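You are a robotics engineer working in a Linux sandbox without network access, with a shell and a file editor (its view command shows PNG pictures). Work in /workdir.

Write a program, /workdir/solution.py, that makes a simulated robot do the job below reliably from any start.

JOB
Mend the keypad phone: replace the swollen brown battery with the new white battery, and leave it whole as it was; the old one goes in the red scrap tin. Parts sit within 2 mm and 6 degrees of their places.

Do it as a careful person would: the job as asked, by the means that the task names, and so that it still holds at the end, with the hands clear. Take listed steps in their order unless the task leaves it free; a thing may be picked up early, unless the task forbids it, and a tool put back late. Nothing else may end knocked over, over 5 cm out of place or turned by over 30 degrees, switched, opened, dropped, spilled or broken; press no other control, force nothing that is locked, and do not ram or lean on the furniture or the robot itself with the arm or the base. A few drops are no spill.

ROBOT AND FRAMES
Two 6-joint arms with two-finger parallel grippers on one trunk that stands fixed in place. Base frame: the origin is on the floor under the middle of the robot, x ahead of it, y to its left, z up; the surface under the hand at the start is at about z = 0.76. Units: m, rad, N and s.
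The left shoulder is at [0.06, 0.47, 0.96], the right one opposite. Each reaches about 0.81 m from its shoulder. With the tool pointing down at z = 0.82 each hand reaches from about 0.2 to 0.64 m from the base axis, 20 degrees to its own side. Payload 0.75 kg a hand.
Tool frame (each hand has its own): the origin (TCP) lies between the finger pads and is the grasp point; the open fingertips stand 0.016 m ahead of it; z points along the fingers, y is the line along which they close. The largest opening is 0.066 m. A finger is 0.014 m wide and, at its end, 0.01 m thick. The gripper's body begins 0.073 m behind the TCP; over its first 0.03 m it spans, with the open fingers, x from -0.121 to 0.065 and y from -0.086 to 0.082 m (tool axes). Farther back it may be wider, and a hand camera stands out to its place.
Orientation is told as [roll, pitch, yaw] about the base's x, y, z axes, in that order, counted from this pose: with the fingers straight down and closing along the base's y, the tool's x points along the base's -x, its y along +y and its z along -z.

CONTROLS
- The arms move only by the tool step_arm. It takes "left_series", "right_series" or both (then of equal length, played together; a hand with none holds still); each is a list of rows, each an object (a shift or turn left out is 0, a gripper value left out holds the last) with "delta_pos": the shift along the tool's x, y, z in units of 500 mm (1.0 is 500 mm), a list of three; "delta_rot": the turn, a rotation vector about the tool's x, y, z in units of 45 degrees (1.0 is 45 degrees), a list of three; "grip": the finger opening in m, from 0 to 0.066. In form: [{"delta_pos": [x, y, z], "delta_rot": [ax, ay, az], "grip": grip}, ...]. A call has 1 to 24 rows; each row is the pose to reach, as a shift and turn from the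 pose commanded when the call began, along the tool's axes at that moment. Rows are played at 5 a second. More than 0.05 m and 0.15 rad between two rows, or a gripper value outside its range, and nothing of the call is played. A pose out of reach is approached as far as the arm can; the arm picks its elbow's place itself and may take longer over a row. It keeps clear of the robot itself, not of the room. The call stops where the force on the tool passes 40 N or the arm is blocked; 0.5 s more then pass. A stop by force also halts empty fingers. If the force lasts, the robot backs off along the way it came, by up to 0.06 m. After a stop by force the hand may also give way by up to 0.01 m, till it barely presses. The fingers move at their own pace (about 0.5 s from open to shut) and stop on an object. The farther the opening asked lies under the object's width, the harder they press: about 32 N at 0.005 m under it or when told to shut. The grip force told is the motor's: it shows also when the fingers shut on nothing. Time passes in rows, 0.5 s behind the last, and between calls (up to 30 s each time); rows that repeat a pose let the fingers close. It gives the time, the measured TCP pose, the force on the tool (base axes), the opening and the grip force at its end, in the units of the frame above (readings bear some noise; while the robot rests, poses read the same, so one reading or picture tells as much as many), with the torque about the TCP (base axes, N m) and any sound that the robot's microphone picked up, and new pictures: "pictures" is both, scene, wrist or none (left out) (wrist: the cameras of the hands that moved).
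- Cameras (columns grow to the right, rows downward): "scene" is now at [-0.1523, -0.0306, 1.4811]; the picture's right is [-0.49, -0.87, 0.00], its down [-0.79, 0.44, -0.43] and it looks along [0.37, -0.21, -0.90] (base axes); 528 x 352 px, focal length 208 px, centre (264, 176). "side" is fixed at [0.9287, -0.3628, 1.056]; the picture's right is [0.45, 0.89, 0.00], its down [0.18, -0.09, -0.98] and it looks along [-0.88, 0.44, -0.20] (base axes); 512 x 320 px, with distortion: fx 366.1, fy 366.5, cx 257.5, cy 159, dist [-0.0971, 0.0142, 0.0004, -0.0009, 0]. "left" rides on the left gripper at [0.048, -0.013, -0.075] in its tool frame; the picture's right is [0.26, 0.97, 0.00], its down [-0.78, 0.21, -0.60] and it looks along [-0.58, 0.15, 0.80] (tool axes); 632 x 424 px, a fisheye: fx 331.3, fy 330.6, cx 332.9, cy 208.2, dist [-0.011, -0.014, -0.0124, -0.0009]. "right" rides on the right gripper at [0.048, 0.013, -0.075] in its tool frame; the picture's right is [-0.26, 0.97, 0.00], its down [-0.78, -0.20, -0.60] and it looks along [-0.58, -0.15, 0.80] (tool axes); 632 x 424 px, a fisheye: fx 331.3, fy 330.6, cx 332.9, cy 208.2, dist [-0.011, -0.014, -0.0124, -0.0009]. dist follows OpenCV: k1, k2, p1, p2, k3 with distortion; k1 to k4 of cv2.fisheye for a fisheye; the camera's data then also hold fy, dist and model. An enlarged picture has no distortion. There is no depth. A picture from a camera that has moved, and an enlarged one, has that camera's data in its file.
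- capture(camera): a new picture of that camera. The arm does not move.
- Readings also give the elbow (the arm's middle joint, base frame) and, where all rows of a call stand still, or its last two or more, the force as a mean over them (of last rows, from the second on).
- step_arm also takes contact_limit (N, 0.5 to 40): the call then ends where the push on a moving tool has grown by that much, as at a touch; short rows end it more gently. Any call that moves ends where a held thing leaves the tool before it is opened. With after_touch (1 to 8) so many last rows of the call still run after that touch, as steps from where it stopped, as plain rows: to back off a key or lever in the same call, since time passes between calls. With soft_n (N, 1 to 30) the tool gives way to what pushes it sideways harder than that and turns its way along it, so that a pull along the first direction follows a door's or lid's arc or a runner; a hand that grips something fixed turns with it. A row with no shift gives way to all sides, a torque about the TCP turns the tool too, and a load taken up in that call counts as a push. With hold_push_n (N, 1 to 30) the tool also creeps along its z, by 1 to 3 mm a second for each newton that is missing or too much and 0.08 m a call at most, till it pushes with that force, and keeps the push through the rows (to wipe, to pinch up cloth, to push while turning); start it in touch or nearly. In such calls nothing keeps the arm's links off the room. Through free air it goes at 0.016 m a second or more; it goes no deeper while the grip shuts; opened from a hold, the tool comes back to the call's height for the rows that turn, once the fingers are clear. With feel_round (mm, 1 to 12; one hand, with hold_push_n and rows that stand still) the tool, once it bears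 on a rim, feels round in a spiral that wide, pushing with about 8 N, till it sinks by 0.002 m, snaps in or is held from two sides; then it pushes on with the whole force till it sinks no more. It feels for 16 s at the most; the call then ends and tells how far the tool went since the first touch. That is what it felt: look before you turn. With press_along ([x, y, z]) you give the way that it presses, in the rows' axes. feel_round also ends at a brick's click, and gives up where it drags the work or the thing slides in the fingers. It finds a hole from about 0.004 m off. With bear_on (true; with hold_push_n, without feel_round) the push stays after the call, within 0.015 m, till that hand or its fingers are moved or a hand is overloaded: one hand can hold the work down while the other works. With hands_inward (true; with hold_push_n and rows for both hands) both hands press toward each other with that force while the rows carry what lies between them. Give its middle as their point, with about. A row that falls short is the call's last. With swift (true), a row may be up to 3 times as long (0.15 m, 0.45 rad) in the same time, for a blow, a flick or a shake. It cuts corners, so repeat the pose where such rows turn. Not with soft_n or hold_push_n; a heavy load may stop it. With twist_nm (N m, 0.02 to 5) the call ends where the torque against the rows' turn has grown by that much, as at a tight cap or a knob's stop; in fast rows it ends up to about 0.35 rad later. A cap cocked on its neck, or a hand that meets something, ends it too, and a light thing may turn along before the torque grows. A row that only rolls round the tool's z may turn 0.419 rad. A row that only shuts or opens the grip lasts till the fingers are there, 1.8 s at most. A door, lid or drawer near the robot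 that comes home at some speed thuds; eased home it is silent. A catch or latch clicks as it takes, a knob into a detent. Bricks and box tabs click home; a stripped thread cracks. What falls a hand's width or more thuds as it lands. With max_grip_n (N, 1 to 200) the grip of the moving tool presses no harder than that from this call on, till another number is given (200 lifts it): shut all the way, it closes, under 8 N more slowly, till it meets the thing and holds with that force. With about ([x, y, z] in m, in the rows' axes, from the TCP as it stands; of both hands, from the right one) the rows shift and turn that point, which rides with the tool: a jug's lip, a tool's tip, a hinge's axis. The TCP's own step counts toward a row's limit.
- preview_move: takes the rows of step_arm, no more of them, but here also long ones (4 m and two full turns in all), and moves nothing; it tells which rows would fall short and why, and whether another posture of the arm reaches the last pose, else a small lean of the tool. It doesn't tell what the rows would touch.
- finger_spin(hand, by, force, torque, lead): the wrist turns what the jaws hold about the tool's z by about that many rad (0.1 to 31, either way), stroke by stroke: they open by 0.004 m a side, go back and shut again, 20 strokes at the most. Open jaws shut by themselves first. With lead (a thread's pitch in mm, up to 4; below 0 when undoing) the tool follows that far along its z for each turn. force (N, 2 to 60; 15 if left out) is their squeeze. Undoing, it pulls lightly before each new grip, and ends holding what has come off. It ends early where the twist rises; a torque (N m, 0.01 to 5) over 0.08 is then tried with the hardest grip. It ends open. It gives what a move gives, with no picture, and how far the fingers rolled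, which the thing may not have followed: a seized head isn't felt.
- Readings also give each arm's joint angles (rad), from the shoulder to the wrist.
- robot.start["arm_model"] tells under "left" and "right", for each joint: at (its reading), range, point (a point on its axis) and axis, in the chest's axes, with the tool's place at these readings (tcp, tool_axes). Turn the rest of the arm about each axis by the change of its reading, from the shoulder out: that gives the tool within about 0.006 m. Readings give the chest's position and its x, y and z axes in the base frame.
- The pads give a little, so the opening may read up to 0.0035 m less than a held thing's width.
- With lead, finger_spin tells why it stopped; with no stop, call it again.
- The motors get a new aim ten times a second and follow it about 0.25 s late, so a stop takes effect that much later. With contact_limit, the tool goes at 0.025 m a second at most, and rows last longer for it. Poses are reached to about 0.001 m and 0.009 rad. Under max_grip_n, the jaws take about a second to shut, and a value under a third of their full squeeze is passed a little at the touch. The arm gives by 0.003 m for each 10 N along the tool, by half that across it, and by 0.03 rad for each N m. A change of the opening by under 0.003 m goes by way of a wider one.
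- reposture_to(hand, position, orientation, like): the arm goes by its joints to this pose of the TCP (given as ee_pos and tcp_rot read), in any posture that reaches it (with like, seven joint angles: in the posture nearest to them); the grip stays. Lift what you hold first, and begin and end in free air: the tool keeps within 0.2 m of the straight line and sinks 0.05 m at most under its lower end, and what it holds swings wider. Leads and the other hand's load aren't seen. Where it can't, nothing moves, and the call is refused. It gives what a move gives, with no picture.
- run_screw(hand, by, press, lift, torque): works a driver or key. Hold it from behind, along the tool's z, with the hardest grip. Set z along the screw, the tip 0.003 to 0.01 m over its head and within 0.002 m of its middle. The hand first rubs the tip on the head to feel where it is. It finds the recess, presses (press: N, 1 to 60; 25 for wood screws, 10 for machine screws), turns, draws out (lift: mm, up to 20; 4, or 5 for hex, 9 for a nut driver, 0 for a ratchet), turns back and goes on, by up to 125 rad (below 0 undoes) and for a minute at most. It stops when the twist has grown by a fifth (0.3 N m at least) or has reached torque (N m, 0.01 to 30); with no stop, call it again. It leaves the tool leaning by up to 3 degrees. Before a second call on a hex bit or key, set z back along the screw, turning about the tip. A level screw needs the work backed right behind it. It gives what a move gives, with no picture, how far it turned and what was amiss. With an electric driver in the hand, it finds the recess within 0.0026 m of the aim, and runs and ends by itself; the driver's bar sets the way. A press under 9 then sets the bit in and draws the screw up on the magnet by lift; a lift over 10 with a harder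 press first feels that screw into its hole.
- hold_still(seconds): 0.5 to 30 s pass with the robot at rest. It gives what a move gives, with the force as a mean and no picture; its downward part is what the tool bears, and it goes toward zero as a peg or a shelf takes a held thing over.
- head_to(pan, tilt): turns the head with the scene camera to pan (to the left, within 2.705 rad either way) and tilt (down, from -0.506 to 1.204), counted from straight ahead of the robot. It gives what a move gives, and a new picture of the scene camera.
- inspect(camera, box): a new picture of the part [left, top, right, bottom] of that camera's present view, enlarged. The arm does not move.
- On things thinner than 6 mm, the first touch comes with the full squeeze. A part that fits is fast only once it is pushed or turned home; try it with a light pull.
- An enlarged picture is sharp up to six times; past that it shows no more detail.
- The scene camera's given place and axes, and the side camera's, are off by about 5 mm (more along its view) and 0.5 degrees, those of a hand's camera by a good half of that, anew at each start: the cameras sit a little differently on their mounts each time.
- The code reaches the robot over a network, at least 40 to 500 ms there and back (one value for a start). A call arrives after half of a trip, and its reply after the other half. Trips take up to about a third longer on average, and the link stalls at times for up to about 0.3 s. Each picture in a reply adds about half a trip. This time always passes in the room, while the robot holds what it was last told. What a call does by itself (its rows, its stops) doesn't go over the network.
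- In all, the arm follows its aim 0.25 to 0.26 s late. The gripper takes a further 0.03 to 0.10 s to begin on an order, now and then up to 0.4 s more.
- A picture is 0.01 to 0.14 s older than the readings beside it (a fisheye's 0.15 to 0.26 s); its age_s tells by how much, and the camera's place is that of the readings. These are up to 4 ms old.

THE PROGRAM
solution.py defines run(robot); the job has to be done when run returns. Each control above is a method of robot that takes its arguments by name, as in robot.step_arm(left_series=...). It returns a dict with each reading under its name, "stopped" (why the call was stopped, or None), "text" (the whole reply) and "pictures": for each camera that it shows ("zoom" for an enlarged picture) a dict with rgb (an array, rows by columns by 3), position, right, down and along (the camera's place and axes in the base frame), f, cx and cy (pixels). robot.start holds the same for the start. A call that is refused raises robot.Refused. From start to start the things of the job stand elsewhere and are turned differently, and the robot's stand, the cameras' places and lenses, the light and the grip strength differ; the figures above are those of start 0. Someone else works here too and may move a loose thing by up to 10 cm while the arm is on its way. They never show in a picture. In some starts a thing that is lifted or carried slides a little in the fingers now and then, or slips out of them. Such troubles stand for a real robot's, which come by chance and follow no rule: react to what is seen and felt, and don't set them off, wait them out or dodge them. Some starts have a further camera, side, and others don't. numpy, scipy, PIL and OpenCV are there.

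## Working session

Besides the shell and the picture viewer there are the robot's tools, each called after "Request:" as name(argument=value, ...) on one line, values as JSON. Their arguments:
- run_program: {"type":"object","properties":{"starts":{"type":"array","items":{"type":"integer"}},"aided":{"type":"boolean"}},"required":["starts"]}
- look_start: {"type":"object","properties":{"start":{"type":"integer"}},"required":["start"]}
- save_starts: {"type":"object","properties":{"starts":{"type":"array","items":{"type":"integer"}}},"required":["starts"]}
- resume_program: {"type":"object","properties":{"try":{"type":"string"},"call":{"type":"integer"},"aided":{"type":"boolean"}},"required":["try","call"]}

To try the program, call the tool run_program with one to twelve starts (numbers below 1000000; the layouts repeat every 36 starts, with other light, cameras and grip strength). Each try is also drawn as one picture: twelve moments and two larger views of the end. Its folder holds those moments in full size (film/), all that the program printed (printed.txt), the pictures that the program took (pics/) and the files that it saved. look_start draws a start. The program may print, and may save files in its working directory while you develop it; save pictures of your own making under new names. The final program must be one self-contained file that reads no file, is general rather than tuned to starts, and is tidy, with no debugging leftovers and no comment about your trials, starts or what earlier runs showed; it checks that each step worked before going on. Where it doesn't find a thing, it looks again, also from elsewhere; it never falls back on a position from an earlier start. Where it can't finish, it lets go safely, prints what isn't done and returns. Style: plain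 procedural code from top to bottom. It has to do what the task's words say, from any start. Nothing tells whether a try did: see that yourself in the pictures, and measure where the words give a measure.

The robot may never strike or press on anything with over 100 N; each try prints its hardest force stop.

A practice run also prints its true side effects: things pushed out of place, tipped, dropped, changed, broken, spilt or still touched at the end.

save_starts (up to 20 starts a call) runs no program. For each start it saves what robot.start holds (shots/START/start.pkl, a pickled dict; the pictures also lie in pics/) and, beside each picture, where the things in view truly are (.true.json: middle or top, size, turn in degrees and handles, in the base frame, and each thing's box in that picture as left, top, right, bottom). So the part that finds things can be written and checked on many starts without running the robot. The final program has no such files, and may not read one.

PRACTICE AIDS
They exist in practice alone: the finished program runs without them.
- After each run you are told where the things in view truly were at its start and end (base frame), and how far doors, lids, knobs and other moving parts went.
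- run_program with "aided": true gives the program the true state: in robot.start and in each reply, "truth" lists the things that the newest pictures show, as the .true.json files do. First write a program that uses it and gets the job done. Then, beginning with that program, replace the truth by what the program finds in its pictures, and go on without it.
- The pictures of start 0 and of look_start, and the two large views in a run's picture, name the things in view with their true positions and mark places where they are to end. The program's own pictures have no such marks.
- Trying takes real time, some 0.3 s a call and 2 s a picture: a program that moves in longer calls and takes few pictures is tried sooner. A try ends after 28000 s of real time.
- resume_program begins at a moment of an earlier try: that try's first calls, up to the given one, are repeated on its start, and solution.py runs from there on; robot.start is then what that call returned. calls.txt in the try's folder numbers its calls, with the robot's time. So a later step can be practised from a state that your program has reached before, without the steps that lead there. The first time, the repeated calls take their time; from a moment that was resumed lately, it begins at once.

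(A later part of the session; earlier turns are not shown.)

Request:
run_program(starts=[577,580,583,586,589,592,595,598,601,604,607,610])

```text
start 577: the program ran to its end; ended at 704 s after 279 calls; force stops 0; side effects: none; picture: runs/081_start577/film.png
truly, at the start (base frame, m): black keypad phone middle [0.436, 0.109, 0.768], turned -104.0 degrees; new white battery middle [0.313, -0.134, 0.763], turned 70.0 degrees; teal battery cover middle [0.418, 0.114, 0.772], turned -104.0 degrees; tin top [0.468, -0.162, 0.764], turned -121.0 degrees; red scrap tin middle [0.468, -0.162, 0.774], turned -121.0 degrees; battery rest middle [0.484, -0.001, 0.766], turned -107.0 degrees; charging board middle [0.6, -0.06, 0.763], turned -86.0 degrees; power bank button middle [0.664, -0.195, 0.779], slid to -0.0 (shut 0.0, open 0.002); soldering iron power button middle [0.675, -0.265, 0.796], slid to -0.0 (shut 0.0, open 0.002); red opened phone middle [0.585, 0.27, 0.764], turned -90.0 degrees; charger power button middle [0.727, -0.082, 0.785], slid to -0.0 (shut 0.0, open 0.002); cordless soldering iron middle [0.742, -0.265, 0.786], turned 0.0 degrees; wireless power bank middle [0.745, -0.17, 0.769], turned -90.0 degrees; soldering iron rest middle [0.724, -0.265, 0.774], turned 0.0 degrees; battery charger middle [0.775, -0.05, 0.774], turned -90.0 degrees; charger lid middle [0.787, -0.049, 0.793], turned to -0.0 degrees (shut 0.0, open 105.0)
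truly, at the end (base frame, m): black keypad phone middle [0.435, 0.106, 0.768], turned -107.0 degrees; new white battery middle [0.417, 0.112, 0.77], turned -106.0 degrees; teal battery cover middle [0.418, 0.111, 0.772], turned -107.0 degrees; swollen brown battery middle [0.474, -0.162, 0.767], turned 171.0 degrees; tin top [0.472, -0.162, 0.764], turned -121.0 degrees; red scrap tin middle [0.472, -0.162, 0.774], turned -121.0 degrees; red opened phone middle [0.585, 0.27, 0.764], turned -90.0 degrees; soldering iron power button middle [0.675, -0.265, 0.796], slid to -0.0 (shut 0.0, open 0.002); power bank button middle [0.664, -0.195, 0.779], slid to -0.0 (shut 0.0, open 0.002)
truly, parts that move: power bank button slides from 0 (shut) to 2 (open) mm: -0 at the start, -0 to -0 on the way, -0 at the end; soldering iron power button slides from 0 (shut) to 2 (open) mm: -0 at the start, -0 to -0 on the way, -0 at the end; charger power button slides from 0 (shut) to 2 (open) mm: -0 at the start, -0 to -0 on the way, -0 at the end; charger lid turns from 0 (shut) to 105 (open) degrees: -0 at the start, -0 to -0 on the way, -0 at the end; hot plate dial turns from -50 (shut) to 50 (open) degrees: -50 at the start, -50 to -50 on the way, -50 at the end; hot plate power button slides from 0 (shut) to 2 (open) mm: -0 at the start, -0 to -0 on the way, -0 at the end
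Setback: the new battery is not where it was
The phone is mended.

start 580: the program ran to its end; ended at 517 s after 216 calls; force stops 0; side effects: none; picture: runs/081_start580/film.png
truly, at the start (base frame, m): black keypad phone middle [0.426, -0.034, 0.768], turned -89.0 degrees; new white battery middle [0.38, 0.137, 0.766], turned -16.0 degrees; teal battery cover middle [0.408, -0.035, 0.772], turned -89.0 degrees; tin top [0.393, -0.138, 0.764], turned -97.0 degrees; red scrap tin middle [0.393, -0.138, 0.774], turned -97.0 degrees; battery rest middle [0.438, 0.132, 0.766], turned -75.0 degrees; cordless soldering iron middle [0.743, -0.165, 0.786], turned 0.0 degrees; soldering iron rest middle [0.724, -0.165, 0.774], turned 0.0 degrees; charging board middle [0.6, 0.04, 0.763], turned -86.0 degrees; wireless power bank middle [0.745, -0.07, 0.769], turned -90.0 degrees
truly, at the end (base frame, m): black keypad phone middle [0.425, -0.034, 0.768], turned -85.0 degrees; new white battery middle [0.405, -0.036, 0.77], turned -85.0 degrees; teal battery cover middle [0.406, -0.036, 0.772], turned -85.0 degrees; swollen brown battery middle [0.396, -0.141, 0.767], turned -8.0 degrees; tin top [0.393, -0.138, 0.764], turned -97.0 degrees; red scrap tin middle [0.393, -0.138, 0.774], turned -97.0 degrees; battery rest middle [0.438, 0.132, 0.766], turned -75.0 degrees; red opened phone middle [0.585, 0.37, 0.764], turned -90.0 degrees
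truly, parts that move: power bank button slides from 0 (shut) to 2 (open) mm: -0 at the start, -0 to -0 on the way, -0 at the end; charger power button slides from 0 (shut) to 2 (open) mm: -0 at the start, -0 to -0 on the way, -0 at the end; charger lid turns from 0 (shut) to 105 (open) degrees: -0 at the start, -0 to -0 on the way, -0 at the end; hot plate dial turns from -50 (shut) to 50 (open) degrees: -50 at the start, -50 to -50 on the way, -50 at the end
The phone is mended.

start 583: the program ran to its end; ended at 427 s after 182 calls; force stops 0; side effects: none; picture: runs/081_start583/film.png
truly, at the start (base frame, m): black keypad phone middle [0.409, 0.026, 0.768], turned -45.0 degrees; new white battery middle [0.433, 0.109, 0.767], turned 3.0 degrees; teal battery cover middle [0.396, 0.013, 0.772], turned -45.0 degrees; tin top [0.463, -0.116, 0.764], turned -86.0 degrees; red scrap tin middle [0.463, -0.116, 0.774], turned -86.0 degrees; battery rest middle [0.451, 0.151, 0.766], turned -76.0 degrees; soldering iron power button middle [0.675, -0.165, 0.796], slid to -0.0 (shut 0.0, open 0.002); power bank button middle [0.664, -0.095, 0.779], slid to -0.0 (shut 0.0, open 0.002); charging board middle [0.6, 0.04, 0.763], turned -86.0 degrees; red opened phone middle [0.585, 0.37, 0.764], turned -90.0 degrees
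truly, at the end (base frame, m): black keypad phone middle [0.408, 0.023, 0.768], turned -45.0 degrees; new white battery middle [0.393, 0.009, 0.77], turned -45.0 degrees; teal battery cover middle [0.394, 0.01, 0.772], turned -46.0 degrees; swollen brown battery middle [0.465, -0.118, 0.767], turned 3.0 degrees; tin top [0.464, -0.116, 0.764], turned -86.0 degrees; battery rest middle [0.451, 0.152, 0.766], turned -77.0 degrees; red opened phone middle [0.585, 0.37, 0.764], turned -90.0 degrees; red scrap tin middle [0.464, -0.116, 0.774], turned -86.0 degrees
truly, parts that move: soldering iron power button slides from 0 (shut) to 2 (open) mm: -0 at the start, -0 to -0 on the way, -0 at the end; power bank button slides from 0 (shut) to 2 (open) mm: -0 at the start, -0 to -0 on the way, -0 at the end; charger power button slides from 0 (shut) to 2 (open) mm: -0 at the start, -0 to -0 on the way, -0 at the end; hot plate dial turns from -50 (shut) to 50 (open) degrees: -50 at the start, -50 to -50 on the way, -50 at the end; charger lid turns from 0 (shut) to 105 (open) degrees: -0 at the start, -0 to -0 on the way, -0 at the end
The phone is mended.

start 586: the program ran to its end; ended at 677 s after 311 calls; force stops 0; side effects: none; picture: runs/081_start586/film.png
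truly, at the start (base frame, m): black keypad phone middle [0.341, -0.015, 0.768], turned -70.0 degrees; new white battery middle [0.287, 0.116, 0.763], turned 162.0 degrees; teal battery cover middle [0.324, -0.022, 0.772], turned -70.0 degrees; tin top [0.458, -0.148, 0.764], turned -97.0 degrees; red scrap tin middle [0.458, -0.148, 0.774], turned -97.0 degrees; battery rest middle [0.484, 0.06, 0.766], turned -67.0 degrees; charging board middle [0.6, 0.04, 0.763], turned -86.0 degrees; power bank button middle [0.664, -0.095, 0.779], slid to -0.0 (shut 0.0, open 0.002); soldering iron power button middle [0.675, -0.165, 0.796], slid to -0.0 (shut 0.0, open 0.002); cordless soldering iron middle [0.743, -0.165, 0.786], turned 0.0 degrees; red opened phone middle [0.585, 0.37, 0.764], turned -90.0 degrees
truly, at the end (base frame, m): black keypad phone middle [0.343, -0.013, 0.768], turned -73.0 degrees; new white battery middle [0.324, -0.019, 0.77], turned -73.0 degrees; teal battery cover middle [0.325, -0.018, 0.772], turned -73.0 degrees; swollen brown battery middle [0.461, -0.144, 0.767], turned -30.0 degrees; tin top [0.458, -0.148, 0.764], turned -97.0 degrees; red scrap tin middle [0.458, -0.148, 0.774], turned -97.0 degrees; red opened phone middle [0.585, 0.37, 0.764], turned -90.0 degrees; battery rest middle [0.484, 0.06, 0.766], turned -67.0 degrees
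truly, parts that move: power bank button slides from 0 (shut) to 2 (open) mm: -0 at the start, -0 to -0 on the way, -0 at the end; soldering iron power button slides from 0 (shut) to 2 (open) mm: -0 at the start, -0 to -0 on the way, -0 at the end; charger power button slides from 0 (shut) to 2 (open) mm: -0 at the start, -0 to -0 on the way, -0 at the end; charger lid turns from 0 (shut) to 105 (open) degrees: -0 at the start, -0 to -0 on the way, -0 at the end; hot plate dial turns from -50 (shut) to 50 (open) degrees: -50 at the start, -50 to -50 on the way, -50 at the end
Setback: the left arm stopped short: stopped in row 8 (left hand): the held thing left the tool; the commanded pose is now the measured one
Setback: the new battery is not where it was
Setback: the right arm stopped short: stopped in row 5 (right hand): the held thing left the tool; the commanded pose is now the measured one
Setback: the new battery lies otherwise than it seemed
The phone is mended.

start 589: the program ran to its end; ended at 694 s after 281 calls; force stops 0; side effects: none; picture: runs/081_start589/film.png
truly, at the start (base frame, m): black keypad phone middle [0.504, 0.058, 0.768], turned -91.0 degrees; new white battery middle [0.353, 0.076, 0.763], turned -113.0 degrees; teal battery cover middle [0.485, 0.059, 0.772], turned -91.0 degrees; tin top [0.439, -0.074, 0.764], turned 166.0 degrees; red scrap tin middle [0.439, -0.074, 0.774], turned 166.0 degrees; battery rest middle [0.456, 0.161, 0.766], turned -110.0 degrees
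truly, at the end (base frame, m): black keypad phone middle [0.508, 0.052, 0.768], turned -89.0 degrees; new white battery middle [0.488, 0.052, 0.77], turned -89.0 degrees; teal battery cover middle [0.49, 0.052, 0.772], turned -89.0 degrees; swollen brown battery middle [0.456, -0.08, 0.767], turned -128.0 degrees; tin top [0.455, -0.083, 0.764], turned 165.0 degrees; battery rest middle [0.456, 0.161, 0.766], turned -110.0 degrees; red scrap tin middle [0.455, -0.083, 0.774], turned 165.0 degrees; red opened phone middle [0.635, 0.42, 0.764], turned -90.0 degrees
truly, parts that move: power bank button slides from 0 (shut) to 2 (open) mm: -0 at the start, -0 to -0 on the way, -0 at the end; soldering iron power button slides from 0 (shut) to 2 (open) mm: -0 at the start, -0 to -0 on the way, -0 at the end; charger lid turns from 0 (shut) to 105 (open) degrees: -0 at the start, -0 to -0 on the way, -0 at the end; hot plate dial turns from -50 (shut) to 50 (open) degrees: -50 at the start, -50 to -50 on the way, -50 at the end; charger power button slides from 0 (shut) to 2 (open) mm: -0 at the start, -0 to -0 on the way, -0 at the end
Setback: the new battery does not sit in the fingers as it should
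Setback: the left arm stopped short: stopped in row 11 (left hand): the held thing left the tool; the commanded pose is now the measured one
Setback: the left hand is held up over the phone
The phone is mended.

start 592: the program ran to its end; ended at 505 s after 247 calls; force stops 0; side effects: none; picture: runs/081_start592/film.png
truly, at the start (base frame, m): black keypad phone middle [0.455, -0.02, 0.768], turned -56.0 degrees; new white battery middle [0.349, 0.199, 0.763], turned 77.0 degrees; teal battery cover middle [0.439, -0.031, 0.772], turned -56.0 degrees; tin top [0.346, -0.158, 0.764], turned -89.0 degrees; battery rest middle [0.334, 0.1, 0.766], turned -99.0 degrees; red scrap tin middle [0.346, -0.158, 0.774], turned -89.0 degrees; charging board middle [0.6, 0.04, 0.763], turned -86.0 degrees; red opened phone middle [0.585, 0.37, 0.764], turned -90.0 degrees; hot plate dial middle [0.735, 0.222, 0.788], turned to -50.0 degrees (shut -50.0, open 50.0)
truly, at the end (base frame, m): black keypad phone middle [0.448, -0.02, 0.768], turned -52.0 degrees; new white battery middle [0.432, -0.032, 0.77], turned -52.0 degrees; teal battery cover middle [0.433, -0.031, 0.772], turned -52.0 degrees; swollen brown battery middle [0.341, -0.162, 0.767], turned 0.0 degrees; tin top [0.345, -0.155, 0.764], turned -90.0 degrees; red scrap tin middle [0.345, -0.155, 0.774], turned -90.0 degrees; battery rest middle [0.334, 0.1, 0.766], turned -99.0 degrees; red opened phone middle [0.585, 0.37, 0.764], turned -90.0 degrees
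truly, parts that move: hot plate dial turns from -50 (shut) to 50 (open) degrees: -50 at the start, -50 to -50 on the way, -50 at the end; power bank button slides from 0 (shut) to 2 (open) mm: -0 at the start, -0 to -0 on the way, -0 at the end; charger power button slides from 0 (shut) to 2 (open) mm: -0 at the start, -0 to -0 on the way, -0 at the end; charger lid turns from 0 (shut) to 105 (open) degrees: -0 at the start, -0 to -0 on the way, -0 at the end; soldering iron power button slides from 0 (shut) to 2 (open) mm: -0 at the start, -0 to -0 on the way, -0 at the end; hot plate power button slides from 0 (shut) to 2 (open) mm: -0 at the start, -0 to -0 on the way, -0 at the end
The phone is mended.

start 595: the program ran to its end; ended at 543 s after 243 calls; force stops 0; side effects: none; picture: runs/081_start595/film.png
truly, at the start (base frame, m): black keypad phone middle [0.406, 0.013, 0.768], turned -81.0 degrees; new white battery middle [0.317, -0.119, 0.763], turned -37.0 degrees; teal battery cover middle [0.387, 0.01, 0.772], turned -81.0 degrees; tin top [0.485, -0.092, 0.764], turned -92.0 degrees; battery rest middle [0.404, 0.121, 0.766], turned -101.0 degrees; red scrap tin middle [0.485, -0.092, 0.774], turned -92.0 degrees; charging board middle [0.6, 0.04, 0.763], turned -86.0 degrees; soldering iron power button middle [0.675, -0.165, 0.796], slid to -0.0 (shut 0.0, open 0.002); power bank button middle [0.664, -0.095, 0.779], slid to -0.0 (shut 0.0, open 0.002); red opened phone middle [0.585, 0.37, 0.764], turned -90.0 degrees; cordless soldering iron middle [0.742, -0.165, 0.786], turned 0.0 degrees; hot plate dial middle [0.735, 0.222, 0.788], turned to -50.0 degrees (shut -50.0, open 50.0); charger power button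 middle [0.727, 0.018, 0.785], slid to -0.0 (shut 0.0, open 0.002); soldering iron rest middle [0.724, -0.165, 0.774], turned 0.0 degrees; wireless power bank middle [0.745, -0.07, 0.769], turned -90.0 degrees; battery charger middle [0.775, 0.05, 0.774], turned -90.0 degrees
truly, at the end (base frame, m): black keypad phone middle [0.406, 0.005, 0.768], turned -83.0 degrees; new white battery middle [0.386, 0.002, 0.77], turned -82.0 degrees; teal battery cover middle [0.388, 0.002, 0.772], turned -83.0 degrees; swollen brown battery middle [0.49, -0.089, 0.767], turned 178.0 degrees; tin top [0.485, -0.092, 0.764], turned -92.0 degrees; battery rest middle [0.404, 0.121, 0.766], turned -101.0 degrees; red opened phone middle [0.585, 0.37, 0.764], turned -90.0 degrees; red scrap tin middle [0.485, -0.092, 0.774], turned -92.0 degrees
truly, parts that move: soldering iron power button slides from 0 (shut) to 2 (open) mm: -0 at the start, -0 to -0 on the way, -0 at the end; power bank button slides from 0 (shut) to 2 (open) mm: -0 at the start, -0 to -0 on the way, -0 at the end; hot plate dial turns from -50 (shut) to 50 (open) degrees: -50 at the start, -50 to -50 on the way, -50 at the end; charger power button slides from 0 (shut) to 2 (open) mm: -0 at the start, -0 to -0 on the way, -0 at the end; charger lid turns from 0 (shut) to 105 (open) degrees: -0 at the start, -0 to -0 on the way, -0 at the end; hot plate power button slides from 0 (shut) to 2 (open) mm: -0 at the start, -0 to -0 on the way, -0 at the end
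The phone is mended.

start 598: the program ran to its end; ended at 423 s after 196 calls; force stops 0; side effects: none; picture: runs/081_start598/film.png
truly, at the start (base frame, m): black keypad phone middle [0.38, -0.045, 0.768], turned -101.0 degrees; new white battery middle [0.457, 0.056, 0.763], turned 44.0 degrees; teal battery cover middle [0.362, -0.041, 0.772], turned -101.0 degrees; tin top [0.409, -0.154, 0.764], turned -84.0 degrees; red scrap tin middle [0.409, -0.154, 0.774], turned -84.0 degrees; battery rest middle [0.298, 0.068, 0.766], turned -70.0 degrees; power bank button middle [0.614, -0.145, 0.779], slid to -0.0 (shut 0.0, open 0.002); charging board middle [0.55, -0.01, 0.763], turned -86.0 degrees; cordless soldering iron middle [0.692, -0.215, 0.786], turned 0.0 degrees; soldering iron rest middle [0.674, -0.215, 0.774], turned 0.0 degrees; red opened phone middle [0.535, 0.32, 0.764], turned -90.0 degrees; wireless power bank middle [0.695, -0.12, 0.769], turned -90.0 degrees; charger power button middle [0.677, -0.032, 0.785], slid to -0.0 (shut 0.0, open 0.002); hot plate dial middle [0.685, 0.172, 0.788], turned to -50.0 degrees (shut -50.0, open 50.0)
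truly, at the end (base frame, m): black keypad phone middle [0.383, -0.045, 0.768], turned -101.0 degrees; new white battery middle [0.364, -0.042, 0.77], turned -101.0 degrees; teal battery cover middle [0.364, -0.042, 0.772], turned -101.0 degrees; swollen brown battery middle [0.41, -0.153, 0.767], turned 164.0 degrees; tin top [0.409, -0.154, 0.764], turned -84.0 degrees; red scrap tin middle [0.409, -0.154, 0.774], turned -84.0 degrees; red opened phone middle [0.535, 0.32, 0.764], turned -90.0 degrees; battery rest middle [0.298, 0.068, 0.766], turned -70.0 degrees; power bank button middle [0.614, -0.145, 0.779], slid to -0.0 (shut 0.0, open 0.002); cordless soldering iron middle [0.692, -0.215, 0.786], turned 0.0 degrees; hot plate power button middle [0.693, 0.298, 0.791], slid to -0.0 (shut 0.0, open 0.002); gold back cover middle [0.68, 0.405, 0.763], turned -4.0 degrees
truly, parts that move: power bank button slides from 0 (shut) to 2 (open) mm: -0 at the start, -0 to -0 on the way, -0 at the end; charger power button slides from 0 (shut) to 2 (open) mm: -0 at the start, -0 to -0 on the way, -0 at the end; hot plate dial turns from -50 (shut) to 50 (open) degrees: -50 at the start, -50 to -50 on the way, -50 at the end; hot plate power button slides from 0 (shut) to 2 (open) mm: -0 at the start, -0 to -0 on the way, -0 at the end; charger lid turns from 0 (shut) to 105 (open) degrees: -0 at the start, -0 to -0 on the way, -0 at the end
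The phone is mended.

start 601: the program ran to its end; ended at 495 s after 221 calls; force stops 0; side effects: none; picture: runs/081_start601/film.png
truly, at the start (base frame, m): black keypad phone middle [0.448, 0.003, 0.768], turned -133.0 degrees; new white battery middle [0.529, 0.103, 0.763], turned -133.0 degrees; teal battery cover middle [0.435, 0.015, 0.772], turned -133.0 degrees; tin top [0.438, -0.165, 0.764], turned 129.0 degrees; red scrap tin middle [0.438, -0.165, 0.774], turned 129.0 degrees; battery rest middle [0.54, -0.084, 0.766], turned -131.0 degrees; power bank button middle [0.615, -0.324, 0.779], slid to -0.0 (shut 0.0, open 0.002); charging board middle [0.665, -0.184, 0.763], turned -131.0 degrees
truly, at the end (base frame, m): black keypad phone middle [0.453, 0.002, 0.768], turned -131.0 degrees; new white battery middle [0.438, 0.015, 0.77], turned -131.0 degrees; teal battery cover middle [0.439, 0.015, 0.772], turned -132.0 degrees; swollen brown battery middle [0.44, -0.159, 0.767], turned -142.0 degrees; tin top [0.44, -0.163, 0.764], turned 129.0 degrees; red scrap tin middle [0.44, -0.163, 0.774], turned 129.0 degrees; soldering iron power button middle [0.573, -0.382, 0.796], slid to -0.0 (shut 0.0, open 0.002); cordless soldering iron middle [0.621, -0.429, 0.786], turned -45.0 degrees; power bank button middle [0.615, -0.324, 0.779], slid to -0.0 (shut 0.0, open 0.002); soldering iron rest middle [0.607, -0.416, 0.774], turned -45.0 degrees; battery rest middle [0.54, -0.084, 0.766], turned -131.0 degrees; wireless power bank middle [0.69, -0.364, 0.769], turned -135.0 degrees
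truly, parts that move: power bank button slides from 0 (shut) to 2 (open) mm: -0 at the start, -0 to -0 on the way, -0 at the end; soldering iron power button slides from 0 (shut) to 2 (open) mm: -0 at the start, -0 to -0 on the way, -0 at the end; charger power button slides from 0 (shut) to 2 (open) mm: -0 at the start, -0 to -0 on the way, -0 at the end; hot plate dial turns from -50 (shut) to 50 (open) degrees: -50 at the start, -50 to -50 on the way, -50 at the end; charger lid turns from 0 (shut) to 105 (open) degrees: -0 at the start, -0 to -0 on the way, -0 at the end
The phone is mended.

start 604: the program ran to its end; ended at 493 s after 227 calls; force stops 0; side effects: none; picture: runs/081_start604/film.png
truly, at the start (base frame, m): black keypad phone middle [0.402, -0.028, 0.768], turned -77.0 degrees; new white battery middle [0.405, 0.074, 0.765], turned 115.0 degrees; teal battery cover middle [0.384, -0.032, 0.772], turned -77.0 degrees; tin top [0.336, -0.135, 0.764], turned -97.0 degrees; red scrap tin middle [0.336, -0.135, 0.774], turned -97.0 degrees; battery rest middle [0.348, 0.111, 0.766], turned -91.0 degrees; charging board middle [0.6, 0.04, 0.763], turned -86.0 degrees; red opened phone middle [0.585, 0.37, 0.764], turned -90.0 degrees
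truly, at the end (base frame, m): black keypad phone middle [0.399, -0.027, 0.768], turned -77.0 degrees; new white battery middle [0.38, -0.032, 0.77], turned -77.0 degrees; teal battery cover middle [0.381, -0.031, 0.772], turned -77.0 degrees; swollen brown battery middle [0.337, -0.138, 0.767], turned -165.0 degrees; tin top [0.337, -0.135, 0.764], turned -97.0 degrees; red scrap tin middle [0.337, -0.135, 0.774], turned -97.0 degrees; battery rest middle [0.348, 0.111, 0.766], turned -91.0 degrees; red opened phone middle [0.585, 0.37, 0.764], turned -90.0 degrees
truly, parts that move: power bank button slides from 0 (shut) to 2 (open) mm: -0 at the start, -0 to -0 on the way, -0 at the end; charger lid turns from 0 (shut) to 105 (open) degrees: -0 at the start, -0 to -0 on the way, -0 at the end; hot plate dial turns from -50 (shut) to 50 (open) degrees: -50 at the start, -50 to -50 on the way, -50 at the end; hot plate power button slides from 0 (shut) to 2 (open) mm: -0 at the start, -0 to -0 on the way, -0 at the end
The phone is mended.

start 607: the program ran to its end; ended at 547 s after 252 calls; force stops 0; side effects: none; picture: runs/081_start607/film.png
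truly, at the start (base frame, m): black keypad phone middle [0.412, -0.07, 0.768], turned -83.0 degrees; new white battery middle [0.503, 0.062, 0.769], turned 47.0 degrees; teal battery cover middle [0.394, -0.072, 0.772], turned -83.0 degrees; tin top [0.491, -0.186, 0.764], turned -80.0 degrees; battery rest middle [0.474, 0.09, 0.766], turned -59.0 degrees; red scrap tin middle [0.491, -0.186, 0.774], turned -80.0 degrees; charging board middle [0.65, -0.01, 0.763], turned -86.0 degrees; red opened phone middle [0.635, 0.32, 0.764], turned -90.0 degrees
truly, at the end (base frame, m): black keypad phone middle [0.412, -0.067, 0.768], turned -82.0 degrees; new white battery middle [0.392, -0.07, 0.77], turned -82.0 degrees; teal battery cover middle [0.394, -0.07, 0.772], turned -82.0 degrees; swollen brown battery middle [0.493, -0.183, 0.767], turned 168.0 degrees; tin top [0.491, -0.186, 0.764], turned -80.0 degrees; red scrap tin middle [0.491, -0.186, 0.774], turned -80.0 degrees; battery rest middle [0.474, 0.09, 0.766], turned -59.0 degrees; red opened phone middle [0.635, 0.32, 0.764], turned -90.0 degrees
truly, parts that move: power bank button slides from 0 (shut) to 2 (open) mm: -0 at the start, -0 to -0 on the way, -0 at the end; charger lid turns from 0 (shut) to 105 (open) degrees: -0 at the start, -0 to -0 on the way, -0 at the end; hot plate dial turns from -50 (shut) to 50 (open) degrees: -50 at the start, -50 to -50 on the way, -50 at the end; hot plate power button slides from 0 (shut) to 2 (open) mm: -0 at the start, -0 to -0 on the way, -0 at the end
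Setback: the new battery lies otherwise than it seemed
The phone is mended.

start 610: the program ran to its end; ended at 491 s after 225 calls; force stops 0; side effects: none; picture: runs/081_start610/film.png
truly, at the start (base frame, m): black keypad phone middle [0.346, -0.012, 0.768], turned -66.0 degrees; new white battery middle [0.331, 0.125, 0.763], turned 146.0 degrees; teal battery cover middle [0.329, -0.019, 0.772], turned -66.0 degrees; tin top [0.393, -0.142, 0.764], turned -99.0 degrees; red scrap tin middle [0.393, -0.142, 0.774], turned -99.0 degrees; battery rest middle [0.476, 0.038, 0.766], turned -86.0 degrees; charging board middle [0.6, 0.04, 0.763], turned -86.0 degrees; soldering iron power button middle [0.675, -0.165, 0.796], slid to -0.0 (shut 0.0, open 0.002); power bank button middle [0.664, -0.095, 0.779], slid to -0.0 (shut 0.0, open 0.002); red opened phone middle [0.585, 0.37, 0.764], turned -90.0 degrees
truly, at the end (base frame, m): black keypad phone middle [0.345, -0.012, 0.768], turned -64.0 degrees; new white battery middle [0.327, -0.02, 0.77], turned -64.0 degrees; teal battery cover middle [0.328, -0.02, 0.772], turned -65.0 degrees; swollen brown battery middle [0.397, -0.143, 0.767], turned -33.0 degrees; tin top [0.4, -0.142, 0.764], turned -99.0 degrees; red scrap tin middle [0.4, -0.142, 0.774], turned -99.0 degrees; red opened phone middle [0.585, 0.37, 0.764], turned -90.0 degrees; battery rest middle [0.476, 0.038, 0.766], turned -86.0 degrees
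truly, parts that move: soldering iron power button slides from 0 (shut) to 2 (open) mm: -0 at the start, -0 to -0 on the way, -0 at the end; power bank button slides from 0 (shut) to 2 (open) mm: -0 at the start, -0 to -0 on the way, -0 at the end; charger power button slides from 0 (shut) to 2 (open) mm: -0 at the start, -0 to -0 on the way, -0 at the end; charger lid turns from 0 (shut) to 105 (open) degrees: -0 at the start, -0 to -0 on the way, -0 at the end; hot plate dial turns from -50 (shut) to 50 (open) degrees: -50 at the start, -50 to -50 on the way, -50 at the end
The phone is mended.
```

```bash
cd /workdir; export OMP_NUM_THREADS=1; python3 w18.py 081; cat w18.py
```

```text
import sys,glob,os,cv2,numpy as np
out=[]
for d in sorted(sum([glob.glob('runs/%s_start*'%b) for b in sys.argv[1:]],[])):
    f=max(glob.glob(d+'/pics/*_zoom.png'),key=lambda f:int(os.path.basename(f).split('_')[0]))
    im=cv2.imread(f); h,w=im.shape[:2]
    im=cv2.resize(im[int(h*0.08):int(h*0.68),int(w*0.25):int(w*0.9)],(260,160),interpolation=cv2.INTER_AREA)
    cv2.putText(im,d.split('start')[1],(2,155),0,0.5,(0,255,255),1); out.append(im)
while len(out)%6: out.append(out[0]*0)
cv2.imwrite('pics/m0.png',np.vstack([np.hstack(out[k:k+6]) for k in range(0,len(out),6)]))
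```

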